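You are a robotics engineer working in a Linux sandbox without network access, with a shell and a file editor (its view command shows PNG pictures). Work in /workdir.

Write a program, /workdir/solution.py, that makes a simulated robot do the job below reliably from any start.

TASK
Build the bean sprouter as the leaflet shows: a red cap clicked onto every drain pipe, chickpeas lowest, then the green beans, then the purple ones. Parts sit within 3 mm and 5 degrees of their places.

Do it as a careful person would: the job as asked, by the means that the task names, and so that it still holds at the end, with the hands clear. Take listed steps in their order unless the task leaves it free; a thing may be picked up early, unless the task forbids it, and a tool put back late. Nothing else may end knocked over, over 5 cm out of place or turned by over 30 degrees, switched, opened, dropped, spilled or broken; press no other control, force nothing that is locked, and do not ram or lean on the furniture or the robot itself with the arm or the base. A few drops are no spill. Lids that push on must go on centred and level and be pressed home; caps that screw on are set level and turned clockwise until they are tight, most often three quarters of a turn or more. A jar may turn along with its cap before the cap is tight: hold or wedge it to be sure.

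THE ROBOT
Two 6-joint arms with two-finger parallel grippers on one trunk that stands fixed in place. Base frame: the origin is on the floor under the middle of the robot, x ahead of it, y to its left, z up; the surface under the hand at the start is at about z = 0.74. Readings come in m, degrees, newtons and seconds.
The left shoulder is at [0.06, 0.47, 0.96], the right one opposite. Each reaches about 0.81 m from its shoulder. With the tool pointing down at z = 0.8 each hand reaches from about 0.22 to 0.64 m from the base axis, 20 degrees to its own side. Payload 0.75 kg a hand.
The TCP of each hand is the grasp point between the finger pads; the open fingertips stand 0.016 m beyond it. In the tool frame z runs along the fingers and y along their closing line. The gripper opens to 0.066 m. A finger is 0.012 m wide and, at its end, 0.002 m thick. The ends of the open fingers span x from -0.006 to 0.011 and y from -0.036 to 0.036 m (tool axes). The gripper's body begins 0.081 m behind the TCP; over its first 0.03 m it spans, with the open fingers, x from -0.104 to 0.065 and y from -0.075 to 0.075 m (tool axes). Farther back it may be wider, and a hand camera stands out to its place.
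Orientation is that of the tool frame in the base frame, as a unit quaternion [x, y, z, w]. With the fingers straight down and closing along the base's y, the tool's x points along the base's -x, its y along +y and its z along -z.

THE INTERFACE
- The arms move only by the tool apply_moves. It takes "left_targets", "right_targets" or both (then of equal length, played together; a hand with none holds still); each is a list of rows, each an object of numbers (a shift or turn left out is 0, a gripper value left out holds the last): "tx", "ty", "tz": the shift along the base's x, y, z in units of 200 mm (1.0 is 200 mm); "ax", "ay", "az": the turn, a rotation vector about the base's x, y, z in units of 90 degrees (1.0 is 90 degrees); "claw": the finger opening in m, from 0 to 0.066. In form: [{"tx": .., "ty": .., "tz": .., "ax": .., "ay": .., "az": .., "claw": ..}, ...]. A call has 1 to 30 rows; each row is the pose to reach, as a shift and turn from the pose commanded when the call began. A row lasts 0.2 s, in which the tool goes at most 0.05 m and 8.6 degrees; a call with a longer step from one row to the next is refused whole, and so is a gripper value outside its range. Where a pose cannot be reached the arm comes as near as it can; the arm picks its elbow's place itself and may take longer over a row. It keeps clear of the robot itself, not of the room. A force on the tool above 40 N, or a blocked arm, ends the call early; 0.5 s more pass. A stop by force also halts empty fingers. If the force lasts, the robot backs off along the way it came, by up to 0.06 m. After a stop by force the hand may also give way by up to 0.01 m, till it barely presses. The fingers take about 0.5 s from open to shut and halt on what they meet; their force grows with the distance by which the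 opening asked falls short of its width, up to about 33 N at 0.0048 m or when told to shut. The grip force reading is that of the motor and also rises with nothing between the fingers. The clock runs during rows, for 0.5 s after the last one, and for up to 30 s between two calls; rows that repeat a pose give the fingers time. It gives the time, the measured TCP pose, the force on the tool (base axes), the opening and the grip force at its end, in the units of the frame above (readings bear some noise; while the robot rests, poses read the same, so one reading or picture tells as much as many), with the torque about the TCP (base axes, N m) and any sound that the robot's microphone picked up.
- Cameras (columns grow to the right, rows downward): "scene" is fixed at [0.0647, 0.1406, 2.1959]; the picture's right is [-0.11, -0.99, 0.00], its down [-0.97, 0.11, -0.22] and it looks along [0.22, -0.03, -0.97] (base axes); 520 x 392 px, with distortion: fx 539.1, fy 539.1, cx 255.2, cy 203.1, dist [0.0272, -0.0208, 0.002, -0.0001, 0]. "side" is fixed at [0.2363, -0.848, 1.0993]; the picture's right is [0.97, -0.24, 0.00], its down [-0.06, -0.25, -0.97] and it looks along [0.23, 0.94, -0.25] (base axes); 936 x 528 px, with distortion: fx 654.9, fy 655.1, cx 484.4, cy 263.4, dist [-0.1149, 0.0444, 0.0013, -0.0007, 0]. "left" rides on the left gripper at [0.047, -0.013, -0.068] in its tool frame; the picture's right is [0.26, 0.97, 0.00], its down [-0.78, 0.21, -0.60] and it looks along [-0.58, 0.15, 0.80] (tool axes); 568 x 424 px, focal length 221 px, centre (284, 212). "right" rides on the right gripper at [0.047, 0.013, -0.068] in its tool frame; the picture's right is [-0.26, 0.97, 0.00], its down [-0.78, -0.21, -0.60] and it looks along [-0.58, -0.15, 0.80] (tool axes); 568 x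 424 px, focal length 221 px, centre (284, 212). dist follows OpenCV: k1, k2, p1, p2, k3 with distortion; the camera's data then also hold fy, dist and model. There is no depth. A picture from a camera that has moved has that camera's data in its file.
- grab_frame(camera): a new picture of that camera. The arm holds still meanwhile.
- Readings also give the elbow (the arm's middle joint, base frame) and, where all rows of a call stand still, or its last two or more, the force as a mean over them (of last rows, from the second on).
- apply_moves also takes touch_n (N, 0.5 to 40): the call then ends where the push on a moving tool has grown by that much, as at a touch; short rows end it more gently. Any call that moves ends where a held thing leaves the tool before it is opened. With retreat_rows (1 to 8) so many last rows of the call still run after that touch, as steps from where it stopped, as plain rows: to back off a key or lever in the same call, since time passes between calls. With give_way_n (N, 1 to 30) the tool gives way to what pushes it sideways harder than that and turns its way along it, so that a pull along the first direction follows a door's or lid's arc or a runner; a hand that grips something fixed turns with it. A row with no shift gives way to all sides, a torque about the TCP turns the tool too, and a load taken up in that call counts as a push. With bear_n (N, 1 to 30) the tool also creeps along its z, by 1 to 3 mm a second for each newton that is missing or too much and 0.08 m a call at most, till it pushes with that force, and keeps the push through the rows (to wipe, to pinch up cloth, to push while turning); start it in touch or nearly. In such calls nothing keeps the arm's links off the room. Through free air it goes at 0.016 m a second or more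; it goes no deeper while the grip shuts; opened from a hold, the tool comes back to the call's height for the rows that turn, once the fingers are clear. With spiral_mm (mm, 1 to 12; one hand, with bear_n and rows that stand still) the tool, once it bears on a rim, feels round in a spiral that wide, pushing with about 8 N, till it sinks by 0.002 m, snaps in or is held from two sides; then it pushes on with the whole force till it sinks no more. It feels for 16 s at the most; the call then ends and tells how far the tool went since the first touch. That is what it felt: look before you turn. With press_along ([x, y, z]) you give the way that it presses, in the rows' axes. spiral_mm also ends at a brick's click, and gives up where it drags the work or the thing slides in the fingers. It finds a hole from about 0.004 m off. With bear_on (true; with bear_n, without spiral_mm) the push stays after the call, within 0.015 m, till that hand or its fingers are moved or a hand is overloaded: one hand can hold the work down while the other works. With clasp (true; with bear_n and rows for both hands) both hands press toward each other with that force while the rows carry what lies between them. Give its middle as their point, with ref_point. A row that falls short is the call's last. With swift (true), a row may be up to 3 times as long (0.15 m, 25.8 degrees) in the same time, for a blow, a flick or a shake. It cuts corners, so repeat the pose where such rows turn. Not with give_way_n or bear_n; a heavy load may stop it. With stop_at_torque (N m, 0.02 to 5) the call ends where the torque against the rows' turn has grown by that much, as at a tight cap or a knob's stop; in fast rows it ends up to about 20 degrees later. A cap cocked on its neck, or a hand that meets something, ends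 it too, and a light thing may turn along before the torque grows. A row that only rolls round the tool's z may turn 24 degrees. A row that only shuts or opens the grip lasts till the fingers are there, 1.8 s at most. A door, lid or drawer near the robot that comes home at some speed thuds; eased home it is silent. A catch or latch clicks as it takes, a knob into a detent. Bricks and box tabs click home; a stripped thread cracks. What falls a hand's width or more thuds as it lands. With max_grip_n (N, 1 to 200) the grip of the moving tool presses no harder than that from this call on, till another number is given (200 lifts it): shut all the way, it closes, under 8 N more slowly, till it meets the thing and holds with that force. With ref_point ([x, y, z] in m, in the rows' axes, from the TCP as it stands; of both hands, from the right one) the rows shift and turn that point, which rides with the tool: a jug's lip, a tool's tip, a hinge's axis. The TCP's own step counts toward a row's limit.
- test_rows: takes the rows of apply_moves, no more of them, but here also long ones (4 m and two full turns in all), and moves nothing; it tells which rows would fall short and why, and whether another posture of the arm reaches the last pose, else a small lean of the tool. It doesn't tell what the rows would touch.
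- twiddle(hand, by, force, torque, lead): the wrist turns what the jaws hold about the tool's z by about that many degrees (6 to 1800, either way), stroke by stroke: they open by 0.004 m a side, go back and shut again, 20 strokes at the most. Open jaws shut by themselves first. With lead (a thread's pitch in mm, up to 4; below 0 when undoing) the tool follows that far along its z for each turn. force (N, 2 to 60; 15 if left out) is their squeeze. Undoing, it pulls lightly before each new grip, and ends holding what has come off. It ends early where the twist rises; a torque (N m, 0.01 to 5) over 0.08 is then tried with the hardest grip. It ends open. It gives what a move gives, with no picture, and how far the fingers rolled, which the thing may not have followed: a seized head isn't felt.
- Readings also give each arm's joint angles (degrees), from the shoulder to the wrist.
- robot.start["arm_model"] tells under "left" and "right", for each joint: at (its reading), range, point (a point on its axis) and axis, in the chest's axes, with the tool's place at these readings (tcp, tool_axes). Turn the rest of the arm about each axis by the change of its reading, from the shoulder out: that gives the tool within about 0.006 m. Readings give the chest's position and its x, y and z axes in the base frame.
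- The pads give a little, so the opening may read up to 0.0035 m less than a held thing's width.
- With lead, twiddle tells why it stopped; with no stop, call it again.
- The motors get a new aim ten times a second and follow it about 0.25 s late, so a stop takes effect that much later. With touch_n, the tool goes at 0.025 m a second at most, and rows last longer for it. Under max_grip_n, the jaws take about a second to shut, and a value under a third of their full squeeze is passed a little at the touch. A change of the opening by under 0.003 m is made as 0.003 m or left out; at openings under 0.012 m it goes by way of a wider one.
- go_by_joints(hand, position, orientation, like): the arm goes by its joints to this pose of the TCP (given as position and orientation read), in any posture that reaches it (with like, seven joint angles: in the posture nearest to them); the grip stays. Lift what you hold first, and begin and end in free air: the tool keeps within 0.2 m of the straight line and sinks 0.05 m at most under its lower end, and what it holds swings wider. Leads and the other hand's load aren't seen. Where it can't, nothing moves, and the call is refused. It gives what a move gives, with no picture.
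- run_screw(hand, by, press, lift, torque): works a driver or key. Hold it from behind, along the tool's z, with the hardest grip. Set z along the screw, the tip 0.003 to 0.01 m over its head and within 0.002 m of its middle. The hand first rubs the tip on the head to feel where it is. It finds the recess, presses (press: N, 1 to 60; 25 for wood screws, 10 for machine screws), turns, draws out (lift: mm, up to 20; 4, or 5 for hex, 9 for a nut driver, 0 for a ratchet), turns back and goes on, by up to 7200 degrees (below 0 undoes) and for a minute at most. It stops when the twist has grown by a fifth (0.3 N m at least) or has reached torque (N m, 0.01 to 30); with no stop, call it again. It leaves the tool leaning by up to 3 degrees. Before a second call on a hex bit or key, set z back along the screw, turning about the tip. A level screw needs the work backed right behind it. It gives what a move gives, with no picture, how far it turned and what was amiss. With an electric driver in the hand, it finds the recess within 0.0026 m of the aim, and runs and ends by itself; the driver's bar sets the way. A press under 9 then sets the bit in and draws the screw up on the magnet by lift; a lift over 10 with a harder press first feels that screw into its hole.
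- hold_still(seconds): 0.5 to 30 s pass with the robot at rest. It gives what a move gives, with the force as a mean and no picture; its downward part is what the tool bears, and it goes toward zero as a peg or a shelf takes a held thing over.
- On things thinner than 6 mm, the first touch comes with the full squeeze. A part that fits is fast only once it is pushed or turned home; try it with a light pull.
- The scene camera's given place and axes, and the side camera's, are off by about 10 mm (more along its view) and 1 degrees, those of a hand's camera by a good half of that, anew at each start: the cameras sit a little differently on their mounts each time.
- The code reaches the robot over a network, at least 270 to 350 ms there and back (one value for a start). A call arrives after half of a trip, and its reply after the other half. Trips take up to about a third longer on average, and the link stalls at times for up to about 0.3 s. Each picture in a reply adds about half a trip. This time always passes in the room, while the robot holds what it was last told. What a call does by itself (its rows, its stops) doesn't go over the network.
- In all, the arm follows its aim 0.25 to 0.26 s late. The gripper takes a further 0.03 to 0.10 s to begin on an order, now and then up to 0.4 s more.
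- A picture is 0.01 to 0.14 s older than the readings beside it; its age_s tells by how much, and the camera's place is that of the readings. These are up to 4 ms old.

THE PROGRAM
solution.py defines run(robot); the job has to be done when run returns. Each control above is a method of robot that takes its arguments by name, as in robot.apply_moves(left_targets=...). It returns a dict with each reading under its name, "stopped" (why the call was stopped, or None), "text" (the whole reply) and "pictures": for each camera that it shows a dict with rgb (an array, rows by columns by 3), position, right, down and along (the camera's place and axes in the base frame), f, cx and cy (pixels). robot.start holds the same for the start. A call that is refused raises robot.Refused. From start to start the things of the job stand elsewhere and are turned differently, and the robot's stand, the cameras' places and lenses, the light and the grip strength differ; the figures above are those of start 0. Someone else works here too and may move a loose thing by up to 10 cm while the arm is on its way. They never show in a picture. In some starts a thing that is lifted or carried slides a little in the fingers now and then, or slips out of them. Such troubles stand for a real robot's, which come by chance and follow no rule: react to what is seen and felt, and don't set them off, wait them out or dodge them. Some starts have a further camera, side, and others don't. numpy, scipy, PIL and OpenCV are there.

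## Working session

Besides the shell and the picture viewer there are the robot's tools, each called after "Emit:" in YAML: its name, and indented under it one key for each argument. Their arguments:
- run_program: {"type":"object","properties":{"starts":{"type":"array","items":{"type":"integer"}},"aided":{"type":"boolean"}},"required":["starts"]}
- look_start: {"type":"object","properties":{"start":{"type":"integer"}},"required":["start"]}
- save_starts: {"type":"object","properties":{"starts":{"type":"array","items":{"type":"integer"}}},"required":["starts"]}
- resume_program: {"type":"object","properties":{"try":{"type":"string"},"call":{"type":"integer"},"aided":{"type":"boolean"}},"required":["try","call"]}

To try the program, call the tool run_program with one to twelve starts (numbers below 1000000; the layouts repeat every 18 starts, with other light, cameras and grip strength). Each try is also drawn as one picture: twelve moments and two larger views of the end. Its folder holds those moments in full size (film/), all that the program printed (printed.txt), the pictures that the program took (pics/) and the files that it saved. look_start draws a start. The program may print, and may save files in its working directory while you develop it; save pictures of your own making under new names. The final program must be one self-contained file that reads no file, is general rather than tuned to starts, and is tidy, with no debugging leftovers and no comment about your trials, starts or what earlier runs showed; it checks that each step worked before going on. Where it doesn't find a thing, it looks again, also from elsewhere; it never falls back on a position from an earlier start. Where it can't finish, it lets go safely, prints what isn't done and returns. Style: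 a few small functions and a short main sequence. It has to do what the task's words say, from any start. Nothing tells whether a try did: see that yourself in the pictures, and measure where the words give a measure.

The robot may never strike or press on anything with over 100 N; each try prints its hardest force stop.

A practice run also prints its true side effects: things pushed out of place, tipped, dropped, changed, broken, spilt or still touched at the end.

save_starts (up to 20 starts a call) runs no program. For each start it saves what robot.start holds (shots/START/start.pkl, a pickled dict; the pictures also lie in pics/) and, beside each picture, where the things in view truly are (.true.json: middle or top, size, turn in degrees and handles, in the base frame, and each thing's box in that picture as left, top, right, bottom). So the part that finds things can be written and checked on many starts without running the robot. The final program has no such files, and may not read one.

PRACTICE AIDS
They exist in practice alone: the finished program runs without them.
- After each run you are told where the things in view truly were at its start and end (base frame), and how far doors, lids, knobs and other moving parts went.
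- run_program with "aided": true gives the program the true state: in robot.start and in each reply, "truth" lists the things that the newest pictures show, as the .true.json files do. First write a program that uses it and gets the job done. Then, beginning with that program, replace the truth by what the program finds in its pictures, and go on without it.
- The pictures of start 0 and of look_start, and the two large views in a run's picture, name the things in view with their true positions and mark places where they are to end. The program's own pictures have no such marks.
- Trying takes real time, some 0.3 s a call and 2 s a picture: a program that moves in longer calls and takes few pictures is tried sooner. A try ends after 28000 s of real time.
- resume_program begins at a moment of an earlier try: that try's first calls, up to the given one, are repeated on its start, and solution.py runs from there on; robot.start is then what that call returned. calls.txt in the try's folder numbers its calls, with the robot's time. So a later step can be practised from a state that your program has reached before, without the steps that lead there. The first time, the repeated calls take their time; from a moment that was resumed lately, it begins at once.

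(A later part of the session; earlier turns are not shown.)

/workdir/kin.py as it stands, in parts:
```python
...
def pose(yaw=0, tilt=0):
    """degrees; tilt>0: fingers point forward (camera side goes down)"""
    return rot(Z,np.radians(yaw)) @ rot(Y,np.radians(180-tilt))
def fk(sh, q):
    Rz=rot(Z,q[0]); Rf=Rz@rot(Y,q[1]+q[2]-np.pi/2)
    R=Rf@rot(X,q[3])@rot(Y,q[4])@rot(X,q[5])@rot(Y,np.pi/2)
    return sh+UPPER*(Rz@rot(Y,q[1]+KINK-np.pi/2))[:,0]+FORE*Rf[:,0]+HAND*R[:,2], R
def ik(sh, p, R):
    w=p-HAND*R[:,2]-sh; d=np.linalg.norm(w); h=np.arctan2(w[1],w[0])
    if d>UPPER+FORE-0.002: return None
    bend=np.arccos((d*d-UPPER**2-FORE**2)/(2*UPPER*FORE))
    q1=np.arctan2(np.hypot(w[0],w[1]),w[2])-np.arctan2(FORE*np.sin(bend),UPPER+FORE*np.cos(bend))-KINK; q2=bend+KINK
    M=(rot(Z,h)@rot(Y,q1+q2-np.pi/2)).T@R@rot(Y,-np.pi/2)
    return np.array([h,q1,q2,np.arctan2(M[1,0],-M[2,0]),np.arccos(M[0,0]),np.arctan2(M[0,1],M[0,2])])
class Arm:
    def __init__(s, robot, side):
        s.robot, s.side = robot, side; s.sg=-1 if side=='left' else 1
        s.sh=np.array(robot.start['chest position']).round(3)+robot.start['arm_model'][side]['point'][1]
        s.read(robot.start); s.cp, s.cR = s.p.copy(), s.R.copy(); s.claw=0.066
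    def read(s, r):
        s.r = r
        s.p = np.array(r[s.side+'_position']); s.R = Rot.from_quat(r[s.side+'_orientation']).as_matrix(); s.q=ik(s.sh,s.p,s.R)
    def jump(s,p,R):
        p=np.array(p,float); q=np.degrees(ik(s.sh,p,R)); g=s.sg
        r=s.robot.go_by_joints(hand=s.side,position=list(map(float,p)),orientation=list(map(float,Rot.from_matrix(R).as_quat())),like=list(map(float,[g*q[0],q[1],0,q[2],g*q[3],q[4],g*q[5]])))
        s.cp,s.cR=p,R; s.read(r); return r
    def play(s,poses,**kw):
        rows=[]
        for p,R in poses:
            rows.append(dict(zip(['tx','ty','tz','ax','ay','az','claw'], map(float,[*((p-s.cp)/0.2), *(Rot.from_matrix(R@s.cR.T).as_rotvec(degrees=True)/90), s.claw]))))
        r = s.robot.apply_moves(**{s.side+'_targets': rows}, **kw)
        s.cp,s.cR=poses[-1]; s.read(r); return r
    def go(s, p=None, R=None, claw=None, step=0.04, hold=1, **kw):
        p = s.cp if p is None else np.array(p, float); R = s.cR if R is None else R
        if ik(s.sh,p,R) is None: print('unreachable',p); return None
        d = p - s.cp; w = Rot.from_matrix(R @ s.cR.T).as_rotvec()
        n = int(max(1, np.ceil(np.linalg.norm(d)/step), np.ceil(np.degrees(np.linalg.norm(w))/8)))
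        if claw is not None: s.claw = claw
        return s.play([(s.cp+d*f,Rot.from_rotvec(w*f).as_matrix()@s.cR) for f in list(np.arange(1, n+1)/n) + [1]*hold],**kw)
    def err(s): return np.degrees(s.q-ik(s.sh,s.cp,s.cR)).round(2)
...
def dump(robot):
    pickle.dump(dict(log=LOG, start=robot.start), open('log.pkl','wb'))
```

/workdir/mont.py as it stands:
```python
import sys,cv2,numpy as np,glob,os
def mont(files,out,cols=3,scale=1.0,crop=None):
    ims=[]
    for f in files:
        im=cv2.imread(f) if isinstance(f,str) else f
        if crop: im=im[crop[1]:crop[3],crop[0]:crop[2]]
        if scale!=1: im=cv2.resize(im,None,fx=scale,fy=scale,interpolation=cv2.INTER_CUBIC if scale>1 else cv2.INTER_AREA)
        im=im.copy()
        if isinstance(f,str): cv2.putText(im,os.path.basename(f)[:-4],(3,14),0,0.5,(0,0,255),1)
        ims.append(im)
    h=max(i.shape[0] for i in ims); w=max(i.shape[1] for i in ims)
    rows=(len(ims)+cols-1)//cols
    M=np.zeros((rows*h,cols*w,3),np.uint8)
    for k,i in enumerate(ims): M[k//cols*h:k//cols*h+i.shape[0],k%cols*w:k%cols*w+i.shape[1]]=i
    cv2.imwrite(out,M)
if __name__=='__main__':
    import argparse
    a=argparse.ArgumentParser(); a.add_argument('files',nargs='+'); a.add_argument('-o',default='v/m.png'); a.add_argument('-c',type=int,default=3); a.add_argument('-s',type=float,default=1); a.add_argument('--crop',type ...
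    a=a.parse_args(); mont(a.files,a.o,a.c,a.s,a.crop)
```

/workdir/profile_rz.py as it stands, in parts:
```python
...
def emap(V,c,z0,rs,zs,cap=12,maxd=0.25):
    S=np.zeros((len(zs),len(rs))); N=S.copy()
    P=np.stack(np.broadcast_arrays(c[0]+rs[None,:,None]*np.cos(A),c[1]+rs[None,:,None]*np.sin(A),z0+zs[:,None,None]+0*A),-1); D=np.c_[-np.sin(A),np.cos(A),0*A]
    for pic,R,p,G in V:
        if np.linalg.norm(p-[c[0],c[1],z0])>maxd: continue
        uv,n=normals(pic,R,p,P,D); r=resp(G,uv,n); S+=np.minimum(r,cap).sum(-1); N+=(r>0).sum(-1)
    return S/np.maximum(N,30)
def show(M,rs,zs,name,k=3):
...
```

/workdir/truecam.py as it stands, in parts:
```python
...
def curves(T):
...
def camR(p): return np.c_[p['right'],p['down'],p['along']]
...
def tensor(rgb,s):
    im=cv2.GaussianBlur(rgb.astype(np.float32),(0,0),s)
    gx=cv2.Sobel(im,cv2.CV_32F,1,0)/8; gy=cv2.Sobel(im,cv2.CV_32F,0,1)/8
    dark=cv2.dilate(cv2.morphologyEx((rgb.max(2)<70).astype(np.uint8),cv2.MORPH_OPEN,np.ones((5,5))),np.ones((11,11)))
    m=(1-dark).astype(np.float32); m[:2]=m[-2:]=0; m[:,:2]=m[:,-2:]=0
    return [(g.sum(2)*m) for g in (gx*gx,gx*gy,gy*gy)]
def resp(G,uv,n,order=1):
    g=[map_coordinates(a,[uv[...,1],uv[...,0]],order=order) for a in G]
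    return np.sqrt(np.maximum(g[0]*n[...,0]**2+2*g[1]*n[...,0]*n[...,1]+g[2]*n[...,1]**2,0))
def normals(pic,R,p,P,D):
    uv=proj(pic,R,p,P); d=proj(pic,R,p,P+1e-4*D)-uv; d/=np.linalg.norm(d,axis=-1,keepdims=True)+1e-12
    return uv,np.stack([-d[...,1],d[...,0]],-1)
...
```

View /workdir/v/m.png

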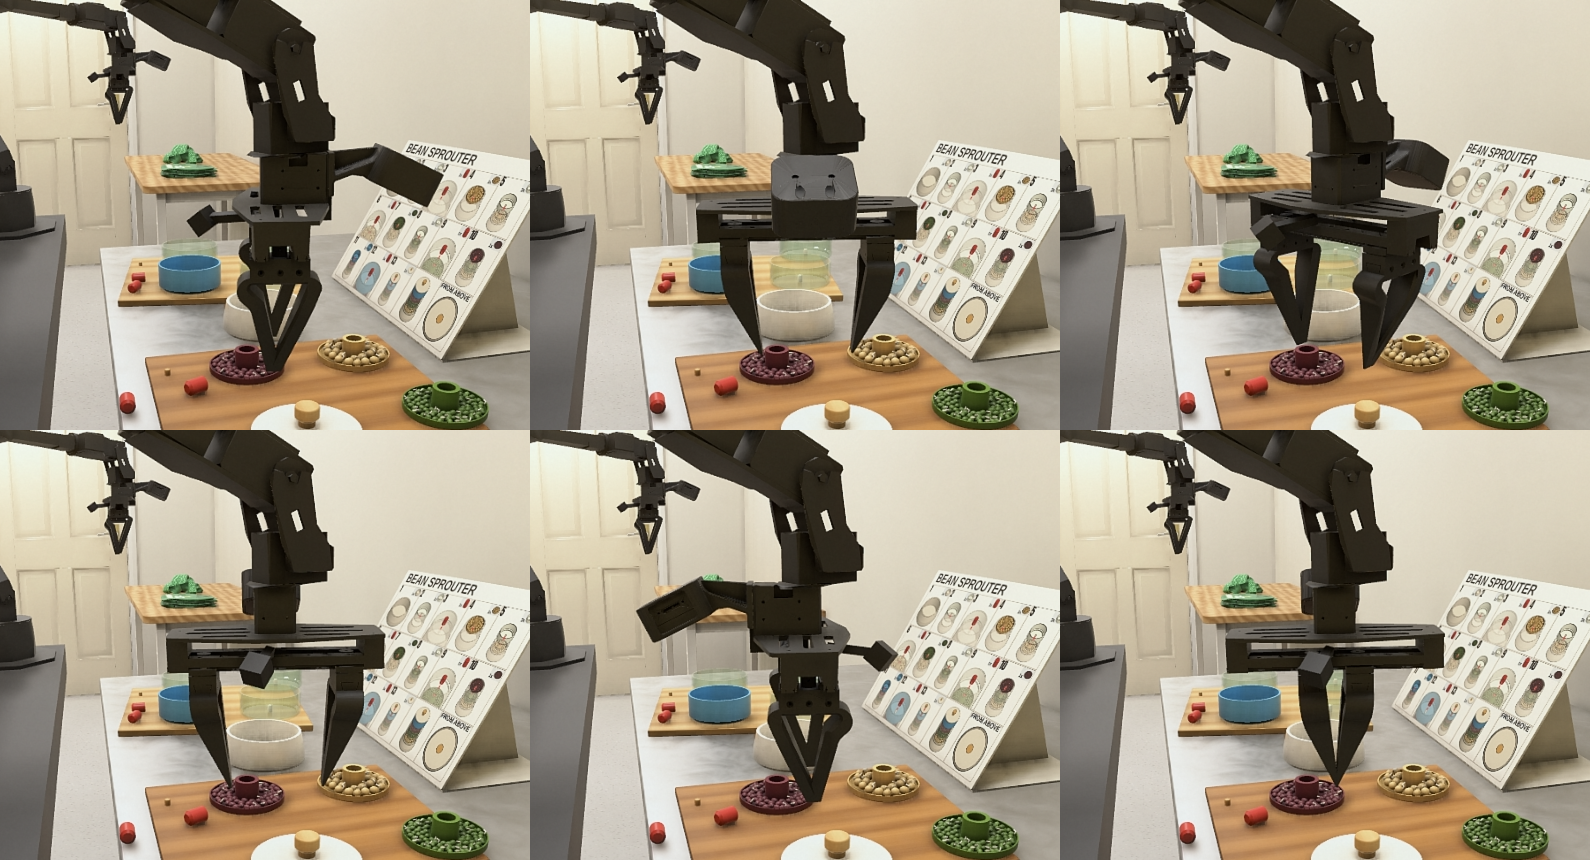

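```bash
cd /workdir && cat > hull.py <<'EOF'
import pickle,cv2,numpy as np
from mont import mont
from scipy.spatial.transform import Rotation as Rot
D=pickle.load(open('runs/005_start0/log.pkl','rb'))
H=[e for e in D['log'] if e['tag']=='hull']
def proj(pic,P):
    R=np.c_[pic['right'],pic['down'],pic['along']]; c=(P-pic['position'])@R
    K=np.array([[pic['f'],0,pic['cx']],[0,pic['fy'],pic['cy']],[0,0,1]])
    return cv2.projectPoints(c.reshape(-1,3),np.zeros(3),np.zeros(3),K,np.array(pic['dist']))[0].reshape(P.shape[:-1]+(2,))
ims=[]
for i,ax in ((0,0),(6,1)):
    e=H[i]; p=np.array(e['read']['right_position']); R=Rot.from_quat(e['read']['right_orientation']).as_matrix()
    a=np.arange(-0.13,0.13,0.00033); z=np.arange(-0.22,0.04,0.00033)
    P=p+a[None,:,None]*R[:,ax]+z[:,None,None]*R[:,2]
    uv=proj(e['pic'],P).astype(np.float32); im=cv2.remap(e['pic']['rgb'][:,:,::-1],uv[...,0],uv[...,1],cv2.INTER_CUBIC)
    im=(255*(im/255.)**0.6).astype(np.uint8)
    for v in range(-120,121,20):
        u=int((v/1000+.13)/.00033); cv2.line(im,(u,0),(u,999),(255,0,0),1); cv2.putText(im,str(v),(u+2,12),0,.4,(0,0,255))
    for v in range(-200,41,20):
        u=int((v/1000+.22)/.00033); cv2.line(im,(0,u),(999,u),(255,0,0),1); cv2.putText(im,str(v),(2,u-2),0,.4,(0,0,255))
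    ims.append(im)
mont(ims,'v/m.png',2)
EOF
python3 hull.py
```

```text
(no output)
```

View /workdir/v/m.png

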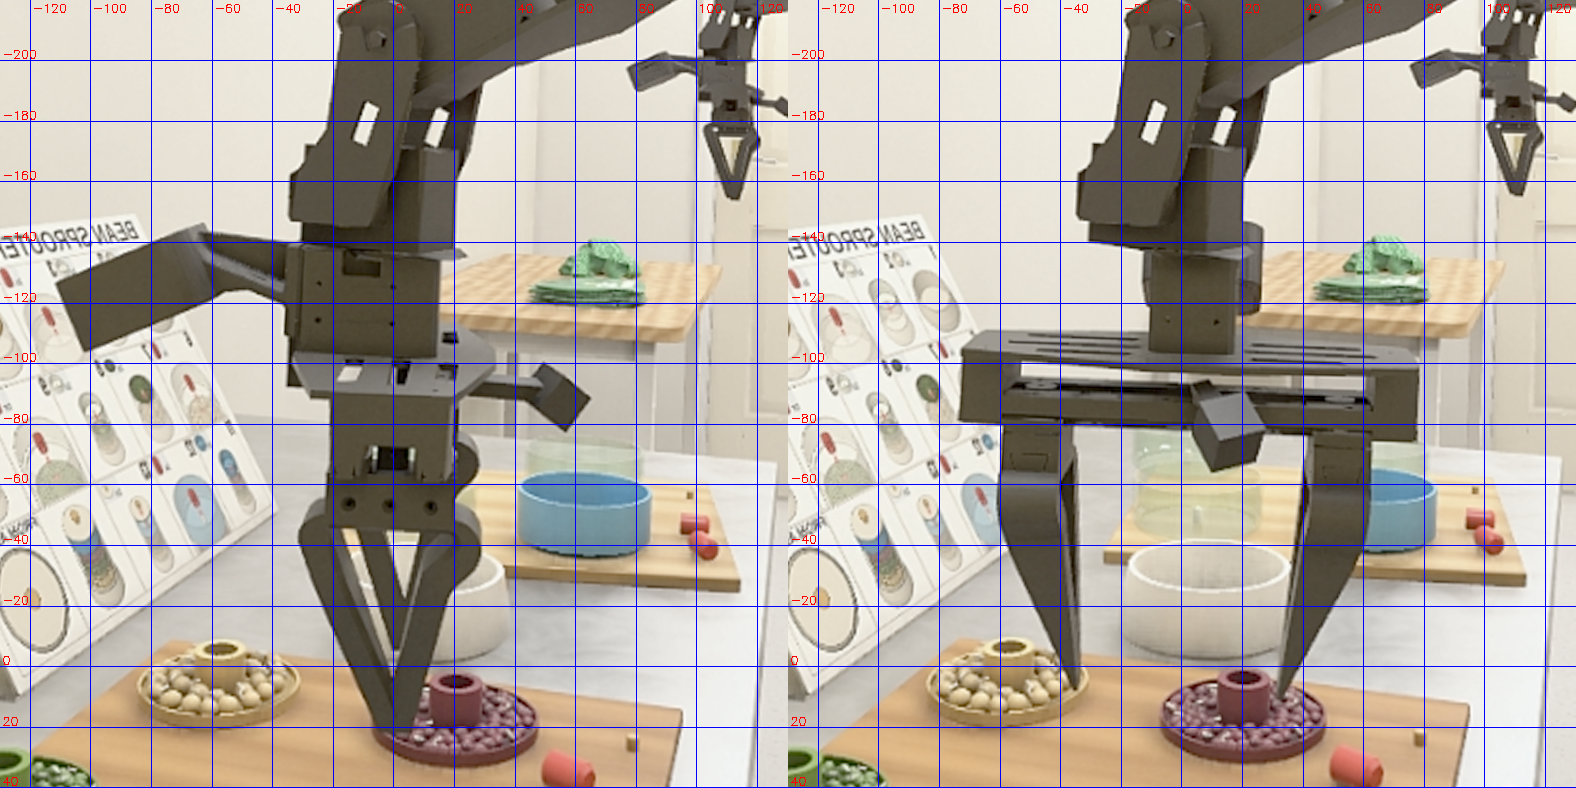

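```bash
cd /workdir
cat > ba.py <<'EOF'
from truecam import *
from kin import fk,ik,rot,X,Y,Z
from mont import mont
np.set_printoptions(linewidth=200,suppress=True,precision=2)
SH={'left':np.array([.06,.47,.96]),'right':np.array([.06,-.47,.96])}
def campose(e,v):
    s=e['side']; p=np.array(e['read'][s+'_position']); R=Rot.from_quat(e['read'][s+'_orientation']).as_matrix(); q=ik(SH[s],p,R)
    p2,R2=fk(SH[s],q+np.radians(v[:6])); dR=R2@R.T
    return Rot.from_rotvec(R2@np.radians(v[9:12])).as_matrix()@dR@camR(e['pic']), p2+dR@(e['pic']['position']-p)+R2@v[6:9]/1000+v[12:15]/1000
def refine(pic,R0,p0,P,D,G1,ws=(5,3,2,2)):
    x=np.zeros(6)
    def ap(x): return Rot.from_rotvec(x[3:]).as_matrix()@R0,p0+x[:3]
    k=((P-p0)@R0)[:,2]>.03; P,D=P[k],D[k]
    for w in ws:
        R,p=ap(x); uv,n=normals(pic,R,p,P,D); o=np.arange(-w,w+.01,.25)
        r=resp(G1,uv[:,None]+o[None,:,None]*n[:,None],n[:,None]); j=r.argmax(1); ok=(r.max(1)>4)&(j>0)&(j<len(o)-1)
        tgt=uv+o[j][:,None]*n
        def res(x):
            R,p=ap(x); return np.r_[((proj(pic,R,p,P[ok])-tgt[ok])*n[ok]).sum(1),x[:3]/0.003,x[3:]/0.01]
        x=least_squares(res,x,loss='cauchy',f_scale=0.7,x_scale=[.01]*3+[.05]*3).x
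    return ap(x),res(x)[:-6]
def calib(E,poses,v):
    def res(v):
        out=[]
        for e,(R,p) in zip(E,poses):
            R2,p2=campose(e,v); out+=[*((p2-p)*1000),*(Rot.from_matrix(R2@R.T).as_rotvec(degrees=True)*3)]
        return np.r_[out,v[:6]/3,v[6:9]/6,v[9:12]/0.6,v[12:]/10]
    r=least_squares(res,v,loss='cauchy'); return r.x,r.fun[:6*len(E)].reshape(-1,6)/[1,1,1,3,3,3]
if __name__=='__main__':
    D3=pickle.load(open('runs/003_start0/log.pkl','rb')); C=pickle.load(open('runs_003_start0.cam','rb')); D5=pickle.load(open('runs/005_start0/log.pkl','rb')); T=D5['start']['truth']; P,D=curves(T); out={}
    for s in SH:
        E=[(e,c) for e,c in zip(D3['log'],C) if e['side']==s and c[1]>.75*c[2] and ik(SH[s],np.array(e['read'][s+'_position']),Rot.from_quat(e['read'][s+'_orientation']).as_matrix()) is not None]
        v,_=calib([e for e,c in E],[(Rot.from_rotvec(c[0][3:]).as_matrix()@camR(e['pic']),e['pic']['position']+c[0][:3]) for e,c in E],np.zeros(15))
        E=[e for e,c in E]+[e for e in D5['log'] if e['cam']==s]
        for it in range(2):
            poses=[refine(e['pic'],*campose(e,v),P,D,tensor(e['pic']['rgb'],.8))[0] for e in E]
            v,rr=calib(E,poses,v); print(s,v,np.sqrt((rr**2).mean(0)),np.median(abs(rr),0))
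        out[s]=(v,E,poses)
    pickle.dump((out,T),open('ba0.pkl','wb'))
EOF
time python3 ba.py
cat > prof2.py <<'EOF'
from profile_rz import *
from ba import *
out,T=pickle.load(open('ba0.pkl','rb'))
rs=np.arange(0,.066,.00025); zs=np.arange(-.002,.050,.00025); ims=[]
for s,tag,name,near in [('left','tank','water tank',0),('left','tier','sprouter tier',0),('left','base','sprouter base',0),('right','adzuki','adzuki bean sieve',0),('right','lid','sprouter lid',0)]:
    v,E,poses=out[s]; V=[(e['pic'],R,p,tensor(e['pic']['rgb'],.5)) for e,(R,p) in zip(E,poses) if e['tag']==tag or (tag=='tank' and e['tag']=='cap')]
    t=min([t for t in T if t['name']==name],key=lambda t:np.linalg.norm(np.array(t['centre'])-V[0][2]))
    ims.append(show(emap(V,t['centre'],t['foot_top_z'][0],rs,zs,cap=20),rs,zs,name,k=2))
mont(ims,'v/m.png',3)
EOF
time python3 prof2.py
```

```text
left [ 1.38 -0.14 -0.42 -4.5   0.44  1.65  0.67  2.55 -4.98 -0.04 -0.91  0.03 -1.03  1.53 -1.33] [0.78 0.64 0.82 0.15 0.24 0.17] [0.39 0.27 0.37 0.08 0.13 0.1 ]
left [ 1.43 -0.16 -0.38 -4.48  0.44  1.68  0.68  2.56 -4.78 -0.04 -0.92  0.03 -1.07  1.07 -1.17] [0.68 0.67 0.82 0.16 0.23 0.16] [0.34 0.29 0.38 0.08 0.1  0.1 ]
right [ 0.3  -0.27 -0.44 -0.32 -1.61  0.18  1.83  2.18 -1.96 -0.03  0.    0.   -6.76  0.24 -5.35] [1.16 1.3  0.9  0.35 0.35 0.24] [0.65 0.62 0.68 0.17 0.2  0.19]
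right [ 0.35 -0.28 -0.41 -0.27 -1.65  0.22  1.88  2.24 -0.97  0.   -0.04  0.   -6.44 -0.28 -4.26] [1.1  1.36 0.92 0.37 0.34 0.24] [0.7  0.45 0.76 0.19 0.18 0.21]
water tank [(56.0, 44.75, 19.4), (52.75, 44.5, 19.2), (3.5, 17.0, 19.1), (4.5, 14.0, 18.3), (5.0, 6.25, 15.9), (48.75, 7.75, 13.3), (51.25, 1.25, 11.6), (56.25, 7.5, 11.4), (55.5, 3.0, 11.4), (54.25, 0.0, 11.1)]
sprouter tier [(3.75, 17.5, 18.2), (4.5, 15.0, 18.0), (4.25, 3.75, 14.0), (53.0, 11.25, 11.9), (52.0, 5.75, 11.0), (53.0, 44.25, 10.3), (55.75, 6.75, 10.2), (54.0, 0.0, 9.8), (49.0, 4.5, 9.3), (56.0, 44.25, 9.2)]
sprouter base [(52.75, 44.25, 17.9), (56.75, 44.75, 15.3), (52.75, 48.0, 13.0), (52.5, 8.25, 11.7), (57.25, 40.5, 11.5), (55.5, 41.75, 11.3), (53.0, 1.75, 10.0), (51.75, 13.5, 9.8), (61.5, 0.5, 9.7), (63.5, -1.75, 9.6)]
adzuki bean sieve [(46.0, 8.25, 18.5), (10.5, 25.75, 17.1), (48.0, 2.25, 15.9), (15.5, 27.5, 15.7), (37.0, 15.75, 13.5), (38.5, 12.5, 13.1), (33.75, 18.75, 12.9), (34.75, 18.5, 12.9), (1.75, 41.0, 12.7), (30.25, 22.25, 12.5)]
sprouter lid [(56.75, 9.75, 18.2), (12.75, 35.0, 17.6), (13.5, 25.25, 11.5), (12.25, 11.5, 8.7), (12.5, 13.25, 8.7), (12.0, 42.5, 8.1), (0.0, 3.75, 8.0), (9.25, 13.5, 7.5), (0.75, 45.5, 6.6), (2.75, 5.5, 6.6)]
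real	0m19.118s
user	0m17.726s
sys	0m1.509s

real	0m58.565s
user	0m46.794s
sys	0m11.924s
```

View /workdir/v/m.png

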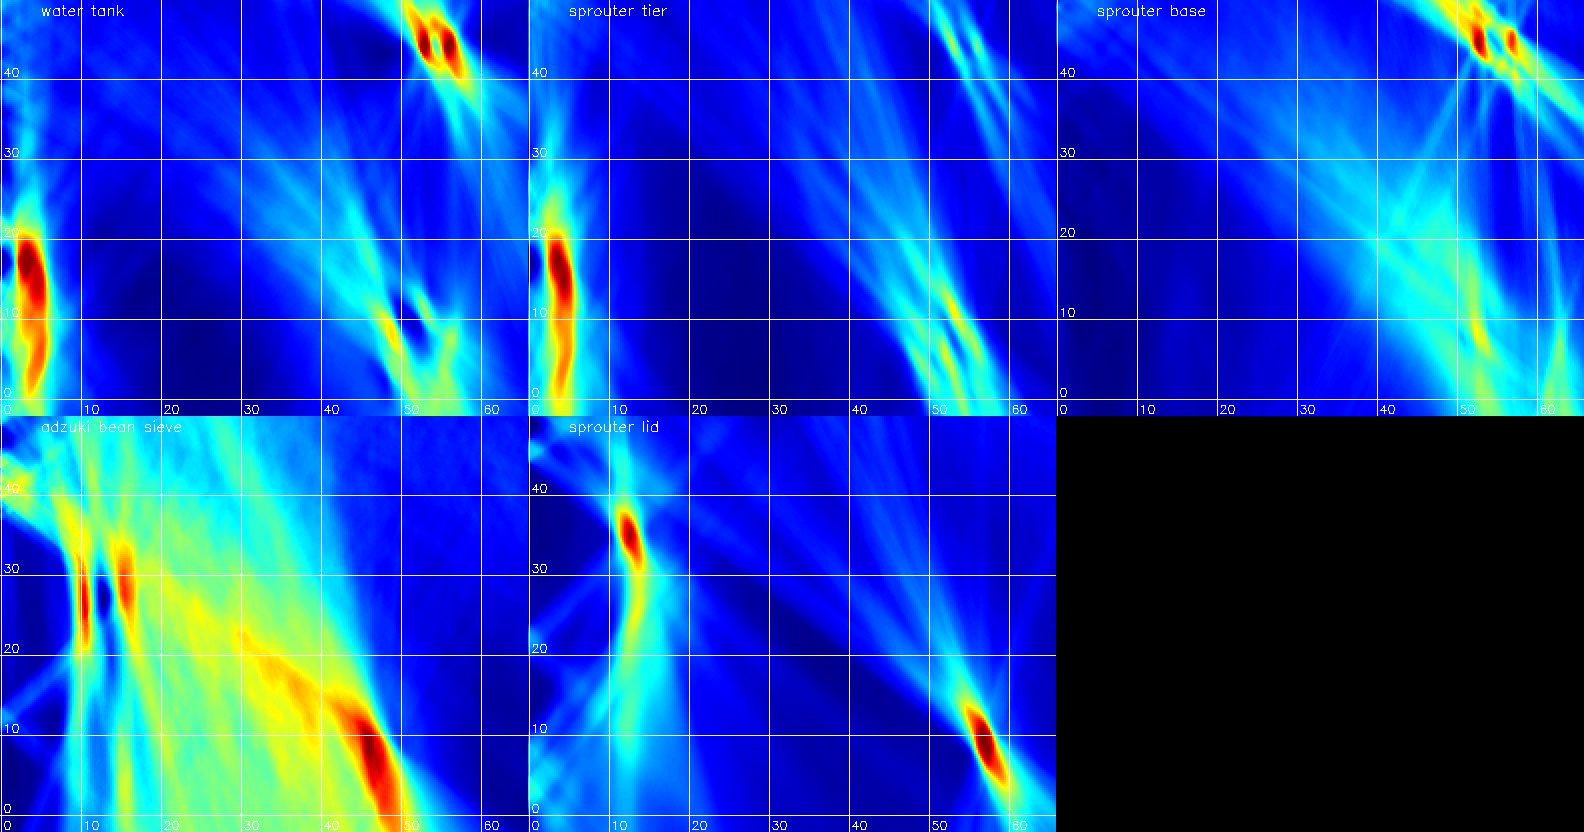

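```bash
cd /workdir && python3 -c "
import pickle,cv2,numpy as np
from mont import mont
D=pickle.load(open('runs/005_start0/log.pkl','rb'))['log']
def c(i,x0,y0,s=2): return cv2.resize(D[i]['pic']['rgb'][y0:y0+260,x0:x0+280,::-1],None,fx=s,fy=s,interpolation=cv2.INTER_CUBIC)
mont([c(31,140,10),c(32,140,10),c(41,140,10),c(50,140,10),c(14,140,10),c(23,140,10)],'v/m2.png',3)
"
```

```text
(no output)
```

View /workdir/v/m2.png

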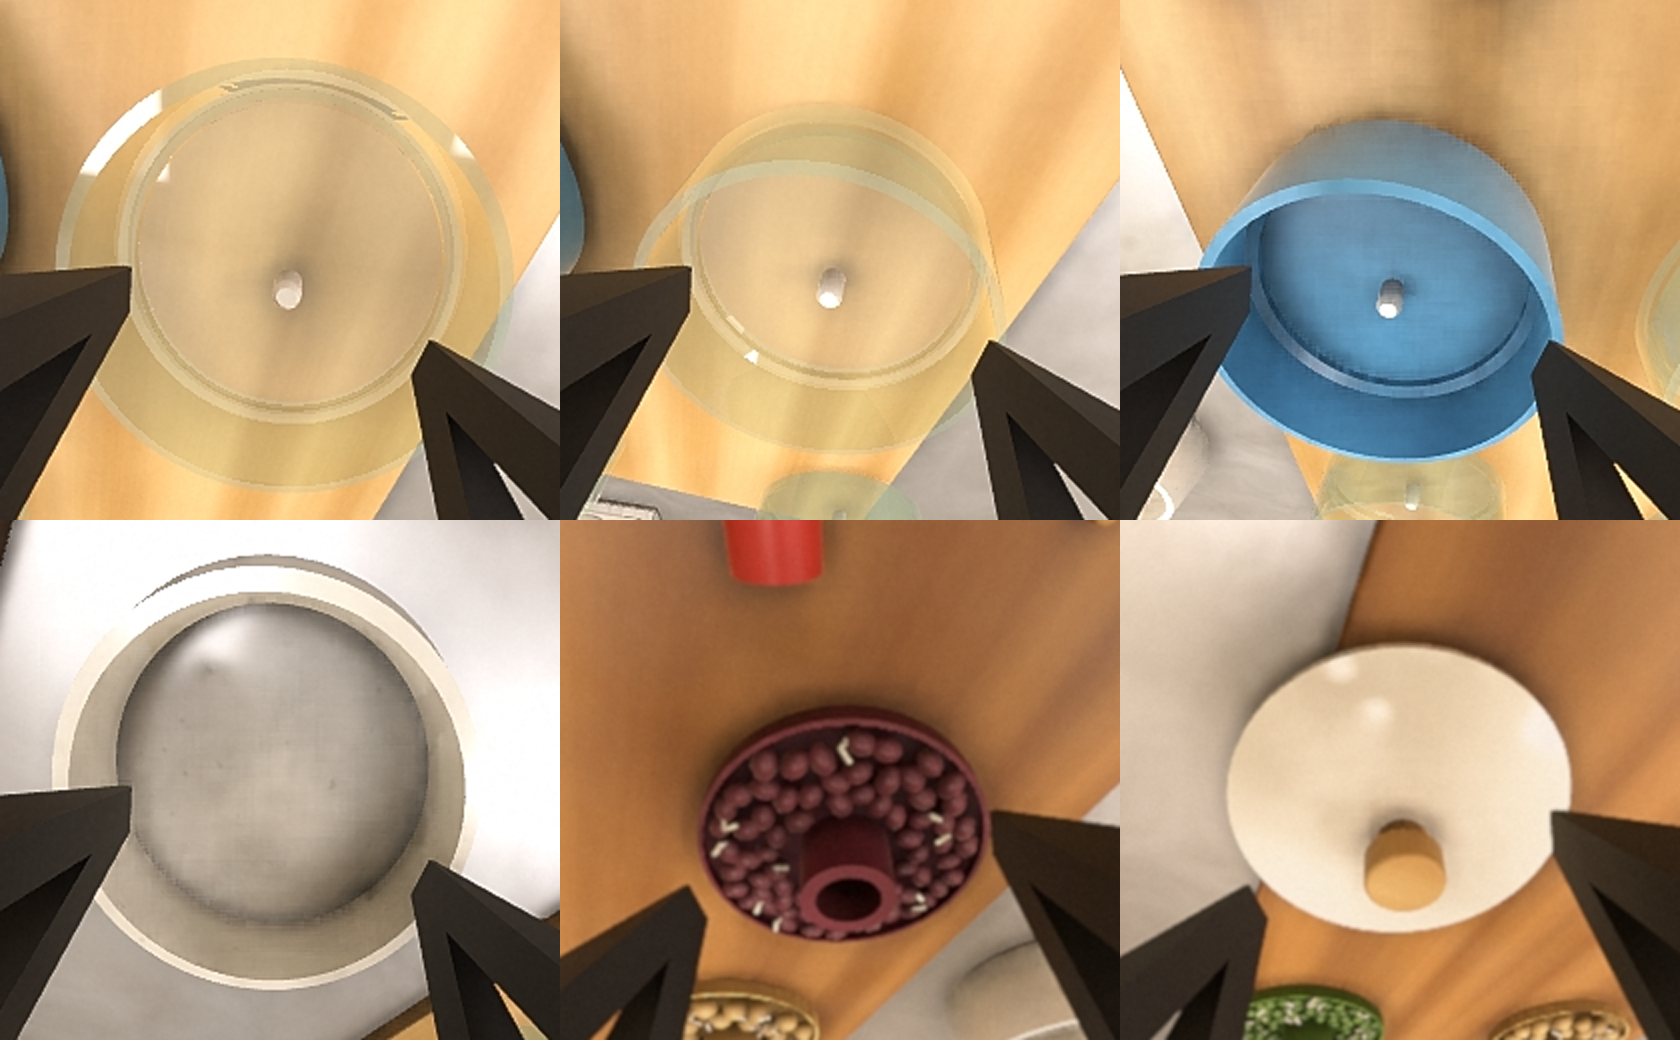

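```bash
cd /workdir
cat > exp5.py <<'EOF'
def run(robot):
    np.set_printoptions(linewidth=200,suppress=True,precision=2)
    L, R = Arm(robot,'left'), Arm(robot,'right')
    L.jump([0.02,0.2,1.05],pose(-95)); R.jump([0.02,-0.2,1.05],pose(95))
    robot.grab_frame(camera='scene')
    for A in (L,R):
        s=-A.sg
        for c in ([0.33,s*0.3,0.88],[0.45,s*0.12,0.9]):
            A.jump(np.array(c)+[0,0,0.1],pose(-s*35)); A.go(c); q0=ik(A.sh,A.cp,A.cR); out=[]
            for sg in (1,-1,1,-1):
                d=np.radians([1,2,1.5,2,2,2])*sg*np.array([1,1,-1,1,1,1]); qa=ik(A.sh,A.cp,A.cR)
                A.play([fk(A.sh,qa+(q0+d-qa)*f) for f in (.2,.4,.6,.8,1,1)]); e=A.err()
                if len(out)>=2: A.read(robot.hold_still(seconds=2)); print(A.side[0],sg,out[-2],e,'creep',A.err()-e)
                out.append(e)
            A.go(np.array(c)+[0,0,0.1],pose(-s*35))
        A.jump([0.02,s*0.2,1.05],pose(-s*95))
    A=L; b=[t for t in robot.start['truth'] if t['name']=='sprouter base'][0]['centre']
    c=np.array([0.34,b[1],0.79]); A.jump(c+[0,0,0.2],pose(-50)); A.go(c,claw=0)
    for z in np.arange(0.77,0.66,-0.012):
        r=A.go([c[0],c[1],z],step=0.004,hold=3); print('%.3f'%z,A.p*1000,A.err(),r['left_force'],r['left_moment'],r['stopped'])
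        if r['stopped']: print(r['text']); break
    A.go([c[0],c[1],0.85],step=0.02); print(A.p,A.err())
EOF
cat kin.py exp5.py > solution.py
```

```text
(no output)
```

Emit:
run_program:
  starts: [0,8]
  aided: true

```text
start 0: the program ran to its end; ended at 99 s after 48 calls; force stops 1, the hardest at 42 N; side effects: none; picture: runs/006_start0/film.png
truly, at the start (base frame, m): sprouter base middle [0.481, 0.062, 0.762], turned -106.0 degrees; sprouter tier middle [0.608, 0.437, 0.774], turned -146.0 degrees; chickpea sieve middle [0.557, -0.108, 0.766], turned -90.0 degrees; sprouter tier middle [0.543, 0.249, 0.774], turned -99.0 degrees; mung bean sieve middle [0.599, -0.272, 0.766], turned -14.0 degrees; sprouter tier middle [0.422, 0.414, 0.774], turned -99.0 degrees; adzuki bean sieve middle [0.412, -0.108, 0.766], turned -90.0 degrees; water tank middle [0.399, 0.271, 0.774], turned -99.0 degrees; sprouter lid middle [0.431, -0.287, 0.77], turned -4.0 degrees; siphon cap middle [0.311, 0.32, 0.761], turned -179.0 degrees; siphon cap middle [0.299, 0.262, 0.761], turned -117.0 degrees; siphon cap middle [0.337, -0.159, 0.761], turned -139.0 degrees; siphon cap middle [0.258, -0.159, 0.749], turned 179.0 degrees; dark bamboo board middle [0.457, -0.18, 0.75], turned -90.0 degrees; light bamboo board middle [0.455, 0.335, 0.75], turned -99.0 degrees
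truly, at the end (base frame, m): sprouter base middle [0.481, 0.062, 0.762], turned -106.0 degrees; sprouter tier middle [0.608, 0.437, 0.774], turned -146.0 degrees; chickpea sieve middle [0.557, -0.108, 0.766], turned -90.0 degrees; sprouter tier middle [0.543, 0.249, 0.774], turned -99.0 degrees; mung bean sieve middle [0.599, -0.272, 0.766], turned -14.0 degrees; sprouter tier middle [0.422, 0.414, 0.774], turned -99.0 degrees; adzuki bean sieve middle [0.412, -0.108, 0.766], turned -90.0 degrees; water tank middle [0.399, 0.271, 0.774], turned -99.0 degrees; sprouter lid middle [0.431, -0.287, 0.77], turned -4.0 degrees; siphon cap middle [0.311, 0.32, 0.761], turned -179.0 degrees; siphon cap middle [0.299, 0.262, 0.761], turned -117.0 degrees; siphon cap middle [0.337, -0.159, 0.761], turned -139.0 degrees; siphon cap middle [0.258, -0.159, 0.749], turned 179.0 degrees; dark bamboo board middle [0.457, -0.18, 0.75], turned -90.0 degrees; light bamboo board middle [0.455, 0.335, 0.75], turned -99.0 degrees; sprouter leaflet middle [0.774, 0.079, 0.873], turned -90.0 degrees
 -0.36  0.38  0.4   0.13] creep [-0.03 -0.05  0.05  0.   -0.02 -0.03]
l 1 [-0.19  0.4   0.57 -0.07 -0.3  -0.07] [-0.08  0.08  1.11 -0.07 -0.52 -0.12] creep [ 0.   -0.04  0.06  0.05 -0.13 -0.01]
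l -1 [ 0.05  2.9  -0.36  0.27  0.55 -0.05] [ 0.13  2.54  0.34 -0.   -0.05  0.11] creep [-0.02 -0.05  0.03  0.    0.02 -0.02]
r 1 [-0.2   0.19  0.63 -0.03 -0.2  -0.49] [-0.35 -0.23  0.99  0.09 -0.16 -0.82] creep [ 0.    0.02 -0.14 -0.04  0.    0.03]
r -1 [-0.03  1.98 -0.32  0.23  0.34 -0.15] [ 0.18  1.85 -0.33  0.09  0.53  0.51] creep [-0.02 -0.08  0.12 -0.01 -0.05 -0.03]
r 1 [-0.1   0.08  1.01 -0.22 -0.23 -0.21] [-0.    0.61  0.51 -0.16 -0.17  0.02] creep [ 0.02  0.07 -0.15  0.    0.08  0.02]
r -1 [ 0.18  2.45  0.6   0.09 -0.51  0.29] [ 0.06  3.04 -0.73  0.28  0.65  0.09] creep [-0.03 -0.16  0.21 -0.05 -0.16 -0.01]
0.770 [340.   63.5 767.7] [ 0.03  0.27 -0.01  0.22  0.11 -0.04] [0.0, -1.5, 1.9] [0.13, 0.01, 0.01] None
0.758 [339.7  63.8 755.6] [ 0.04  0.28 -0.    0.15  0.19  0.01] [-0.1, -0.2, 1.8] [0.09, 0.05, -0.02] None
0.746 [340.1  63.9 751.9] [ 0.06 -0.74  0.11  0.22  1.   -0.02] [-5.6, 8.1, 17.1] [0.16, 0.1, 0.01] None
0.734 [339.1  62.2 752.2] [-0.15 -2.25  0.29  0.25  2.07 -0.24] [-1.1, 1.0, 0.6] [-0.01, 0.0, 0.03] stopped in row 6 (left hand): the force on the tool passed its limit at 42 N (the readings are from after the stop); the commanded pose is now the measured one
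t: 97.1
left_position: [0.3391, 0.0622, 0.7522]
left_orientation: [0.423, 0.906, 0.002, 0.0]
left_force: [-1.1, 1.0, 0.6]
left_mean force: [-10.57, 17.47, 32.85]
left_moment: [-0.01, 0.0, 0.03]
left_gripper_width: 0.0
left_gripper_force: 0.2
left_joint angles: [55.7, 44.9, 0.0, 81.7, -0.2, 53.6, 5.6]
left_elbow: [0.2032, 0.26, 1.131]
right_position: [0.0214, -0.1993, 1.0431]
right_orientation: [0.735, -0.677, 0.012, 0.009]
right_force: [1.4, 0.4, -0.4]
right_mean force: [-0.28, 2.41, 0.33]
right_moment: [-0.07, 0.04, 0.02]
right_gripper_width: 0.0661
right_gripper_force: 0.0
right_joint angles: [98.2, -14.9, 0.0, 109.2, -0.1, 87.5, 3.5]
right_elbow: [0.0631, -0.4889, 1.2649]
left joints allow a turn about the tool's z of: [180.0, -170.0]
chest position: [0.0001, -0.0002, 0.9602]
chest axes: [[1.0, 0.0, 0.0], [0.0, 1.0, 0.0], [0.0, 0.0, 1.0]]
stops so far: 1, the hardest at 42 N
stopped in row 6 (left hand): the force on the tool passed its limit at 42 N (the readings are from after the stop); the commanded pose is now the measured one
[0.34 0.06 0.85] [-0.12  0.48 -1.49  0.12  3.07  0.04]

start 8: the program ran to its end; ended at 103 s after 48 calls; force stops 1, the hardest at 45 N; side effects: none; picture: runs/006_start8/film.png
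truly, at the start (base frame, m): sprouter base middle [0.485, 0.063, 0.762], turned 78.0 degrees; sprouter tier middle [0.607, 0.382, 0.774], turned -90.0 degrees; chickpea sieve middle [0.607, -0.108, 0.766], turned -90.0 degrees; sprouter tier middle [0.607, 0.238, 0.774], turned -90.0 degrees; mung bean sieve middle [0.658, -0.295, 0.766], turned -47.0 degrees; sprouter tier middle [0.439, 0.446, 0.774], turned -144.0 degrees; adzuki bean sieve middle [0.462, -0.108, 0.766], turned -90.0 degrees; water tank middle [0.456, 0.278, 0.774], turned 104.0 degrees; sprouter lid middle [0.476, -0.255, 0.77], turned -137.0 degrees; siphon cap middle [0.581, 0.471, 0.749], turned -2.0 degrees; siphon cap middle [0.362, 0.23, 0.764], turned -90.0 degrees; siphon cap middle [0.349, -0.128, 0.761], turned -124.0 degrees; siphon cap middle [0.342, -0.277, 0.761], turned 118.0 degrees; dark bamboo board middle [0.507, -0.18, 0.75], turned -90.0 degrees; light bamboo board middle [0.507, 0.31, 0.75], turned -90.0 degrees
truly, at the end (base frame, m): sprouter base middle [0.485, 0.063, 0.762], turned 78.0 degrees; sprouter tier middle [0.607, 0.382, 0.774], turned -90.0 degrees; chickpea sieve middle [0.607, -0.108, 0.766], turned -90.0 degrees; sprouter tier middle [0.607, 0.238, 0.774], turned -90.0 degrees; mung bean sieve middle [0.658, -0.295, 0.766], turned -47.0 degrees; sprouter tier middle [0.439, 0.446, 0.774], turned -144.0 degrees; adzuki bean sieve middle [0.462, -0.108, 0.766], turned -90.0 degrees; water tank middle [0.456, 0.278, 0.774], turned 104.0 degrees; sprouter lid middle [0.476, -0.255, 0.77], turned -137.0 degrees; siphon cap middle [0.581, 0.471, 0.749], turned -2.0 degrees; siphon cap middle [0.362, 0.23, 0.764], turned -90.0 degrees; siphon cap middle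 [0.349, -0.128, 0.761], turned -124.0 degrees; siphon cap middle [0.342, -0.277, 0.761], turned 118.0 degrees; dark bamboo board middle [0.507, -0.18, 0.75], turned -90.0 degrees; light bamboo board middle [0.507, 0.31, 0.75], turned -90.0 degrees
0.01  0.06 -0.2   0.    0.14  0.02]
l -1 [ 0.22  1.67 -0.15  0.38  0.49  0.09] [ 0.1   1.9  -0.22  0.2   0.4   0.33] creep [-0.02 -0.06  0.09  0.   -0.02 -0.02]
l 1 [-0.07  0.49  0.54 -0.12 -0.26 -0.2 ] [-0.24  0.12  1.06  0.03 -0.46 -0.29] creep [ 0.01  0.01 -0.04  0.05 -0.08  0.  ]
l -1 [ 0.12  2.78 -0.09  0.16  0.35 -0.09] [0.2  2.61 0.34 0.05 0.05 0.28] creep [ 0.   -0.11  0.12 -0.1  -0.06  0.03]
r 1 [-0.29 -0.01  0.87  0.07 -0.39 -0.39] [-0.06  0.22  0.65 -0.11 -0.11 -0.19] creep [-0.04  0.05 -0.15  0.13  0.07 -0.11]
r -1 [ 0.13  1.69 -0.1   0.02  0.22 -0.  ] [ 0.04  1.9  -0.26  0.26  0.48  0.11] creep [-0.1  -0.14  0.19  0.1  -0.18 -0.16]
r 1 [-0.18 -0.01  0.89 -0.17 -0.43 -0.41] [-0.1   0.38  0.71 -0.22 -0.23 -0.33] creep [ 0.01  0.08 -0.2   0.    0.11 -0.08]
r -1 [ 0.11  2.65 -0.16  0.28  0.47  0.4 ] [0.02 2.68 0.03 0.23 0.15 0.08] creep [-0.04 -0.08  0.07  0.    0.   -0.04]
0.770 [338.7  66.9 765.6] [ 0.06  0.45  0.13  0.23  0.46 -0.02] [-1.1, 1.7, 1.8] [0.13, 0.08, 0.0] None
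0.758 [338.9  66.2 754.6] [0.02 0.32 0.16 0.25 0.3  0.03] [-1.3, 2.0, 0.9] [0.11, 0.03, 0.0] None
0.746 [339.4  66.2 753.2] [ 0.07 -0.89  0.13  0.25  1.55 -0.02] [-7.2, 12.8, 21.7] [0.37, 0.27, -0.01] None
0.734 [338.2  65.  753.4] [-0.07 -2.46  0.43  0.08  2.6  -0.06] [0.9, -1.8, -0.1] [0.06, 0.01, 0.01] stopped in row 5 (left hand): the force on the tool passed its limit at 45 N (the readings are from after the stop); the commanded pose is now the measured one
t: 101.0
left_position: [0.3382, 0.065, 0.7534]
left_orientation: [0.423, 0.906, 0.003, -0.004]
left_force: [0.9, -1.8, -0.1]
left_moment: [0.06, 0.01, 0.01]
left_gripper_width: 0.0
left_gripper_force: 0.0
left_joint angles: [55.5, 44.5, 0.0, 82.1, 0.0, 54.1, 5.5]
left_elbow: [0.2029, 0.2612, 1.132]
right_position: [0.0203, -0.1989, 1.0434]
right_orientation: [0.737, -0.676, 0.011, 0.006]
right_force: [1.0, -0.8, -1.4]
right_moment: [0.1, 0.05, 0.01]
right_gripper_width: 0.066
right_gripper_force: 0.0
right_joint angles: [98.6, -15.0, 0.0, 109.2, -0.3, 87.3, 3.6]
right_elbow: [0.0631, -0.4902, 1.2649]
left joints allow a turn about the tool's z of: [180.0, -170.0]
chest position: [-0.0001, 0.0, 0.96]
chest axes: [[1.0, -0.0001, 0.0], [0.0001, 1.0, 0.0], [0.0, 0.0, 1.0]]
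stops so far: 1, the hardest at 45 N
stopped in row 5 (left hand): the force on the tool passed its limit at 45 N (the readings are from after the stop); the commanded pose is now the measured one
[0.34 0.07 0.85] [ 0.04  0.3  -1.29  0.05  3.41  0.07]
```

```bash
cd /workdir
python3 mont.py runs/006_start0/pics/*_scene.png runs/006_start8/pics/0[0-9][1-9]_scene.png -c 3; ls runs/006_start8/pics
```

```text
000_left.json
000_left.png
000_right.json
000_right.png
000_scene.json
000_scene.png
000_side.json
000_side.png
003_scene.json
003_scene.png
```

Emit:
save_starts:
  starts: [18,19,20,21,22,23,24,25,26,27,28,29,30,31,32,33,34,35]

```text
shots/18: start.pkl, pics/000_scene.true.json, pics/000_right.true.json, pics/000_left.true.json, pics/000_side.true.json
shots/19: start.pkl, pics/000_scene.true.json, pics/000_right.true.json, pics/000_left.true.json, pics/000_side.true.json
shots/20: start.pkl, pics/000_scene.true.json, pics/000_right.true.json, pics/000_left.true.json, pics/000_side.true.json
shots/21: start.pkl, pics/000_scene.true.json, pics/000_right.true.json, pics/000_left.true.json, pics/000_side.true.json
shots/22: start.pkl, pics/000_scene.true.json, pics/000_right.true.json, pics/000_left.true.json, pics/000_side.true.json
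shots/23: start.pkl, pics/000_scene.true.json, pics/000_right.true.json, pics/000_left.true.json, pics/000_side.true.json
shots/24: start.pkl, pics/000_scene.true.json, pics/000_right.true.json, pics/000_left.true.json, pics/000_side.true.json
shots/25: start.pkl, pics/000_scene.true.json, pics/000_right.true.json, pics/000_left.true.json, pics/000_side.true.json
shots/26: start.pkl, pics/000_scene.true.json, pics/000_right.true.json, pics/000_left.true.json, pics/000_side.true.json
shots/27: start.pkl, pics/000_scene.true.json, pics/000_right.true.json, pics/000_left.true.json, pics/000_side.true.json
shots/28: start.pkl, pics/000_scene.true.json, pics/000_right.true.json, pics/000_left.true.json, pics/000_side.true.json
shots/29: start.pkl, pics/000_scene.true.json, pics/000_right.true.json, pics/000_left.true.json, pics/000_side.true.json
shots/30: start.pkl, pics/000_scene.true.json, pics/000_right.true.json, pics/000_left.true.json, pics/000_side.true.json
shots/31: start.pkl, pics/000_scene.true.json, pics/000_right.true.json, pics/000_left.true.json, pics/000_side.true.json
shots/32: start.pkl, pics/000_scene.true.json, pics/000_right.true.json, pics/000_left.true.json, pics/000_side.true.json
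shots/33: start.pkl, pics/000_scene.true.json, pics/000_right.true.json, pics/000_left.true.json, pics/000_side.true.json
shots/34: start.pkl, pics/000_scene.true.json, pics/000_right.true.json, pics/000_left.true.json, pics/000_side.true.json
shots/35: start.pkl, pics/000_scene.true.json, pics/000_right.true.json, pics/000_left.true.json, pics/000_side.true.json
```

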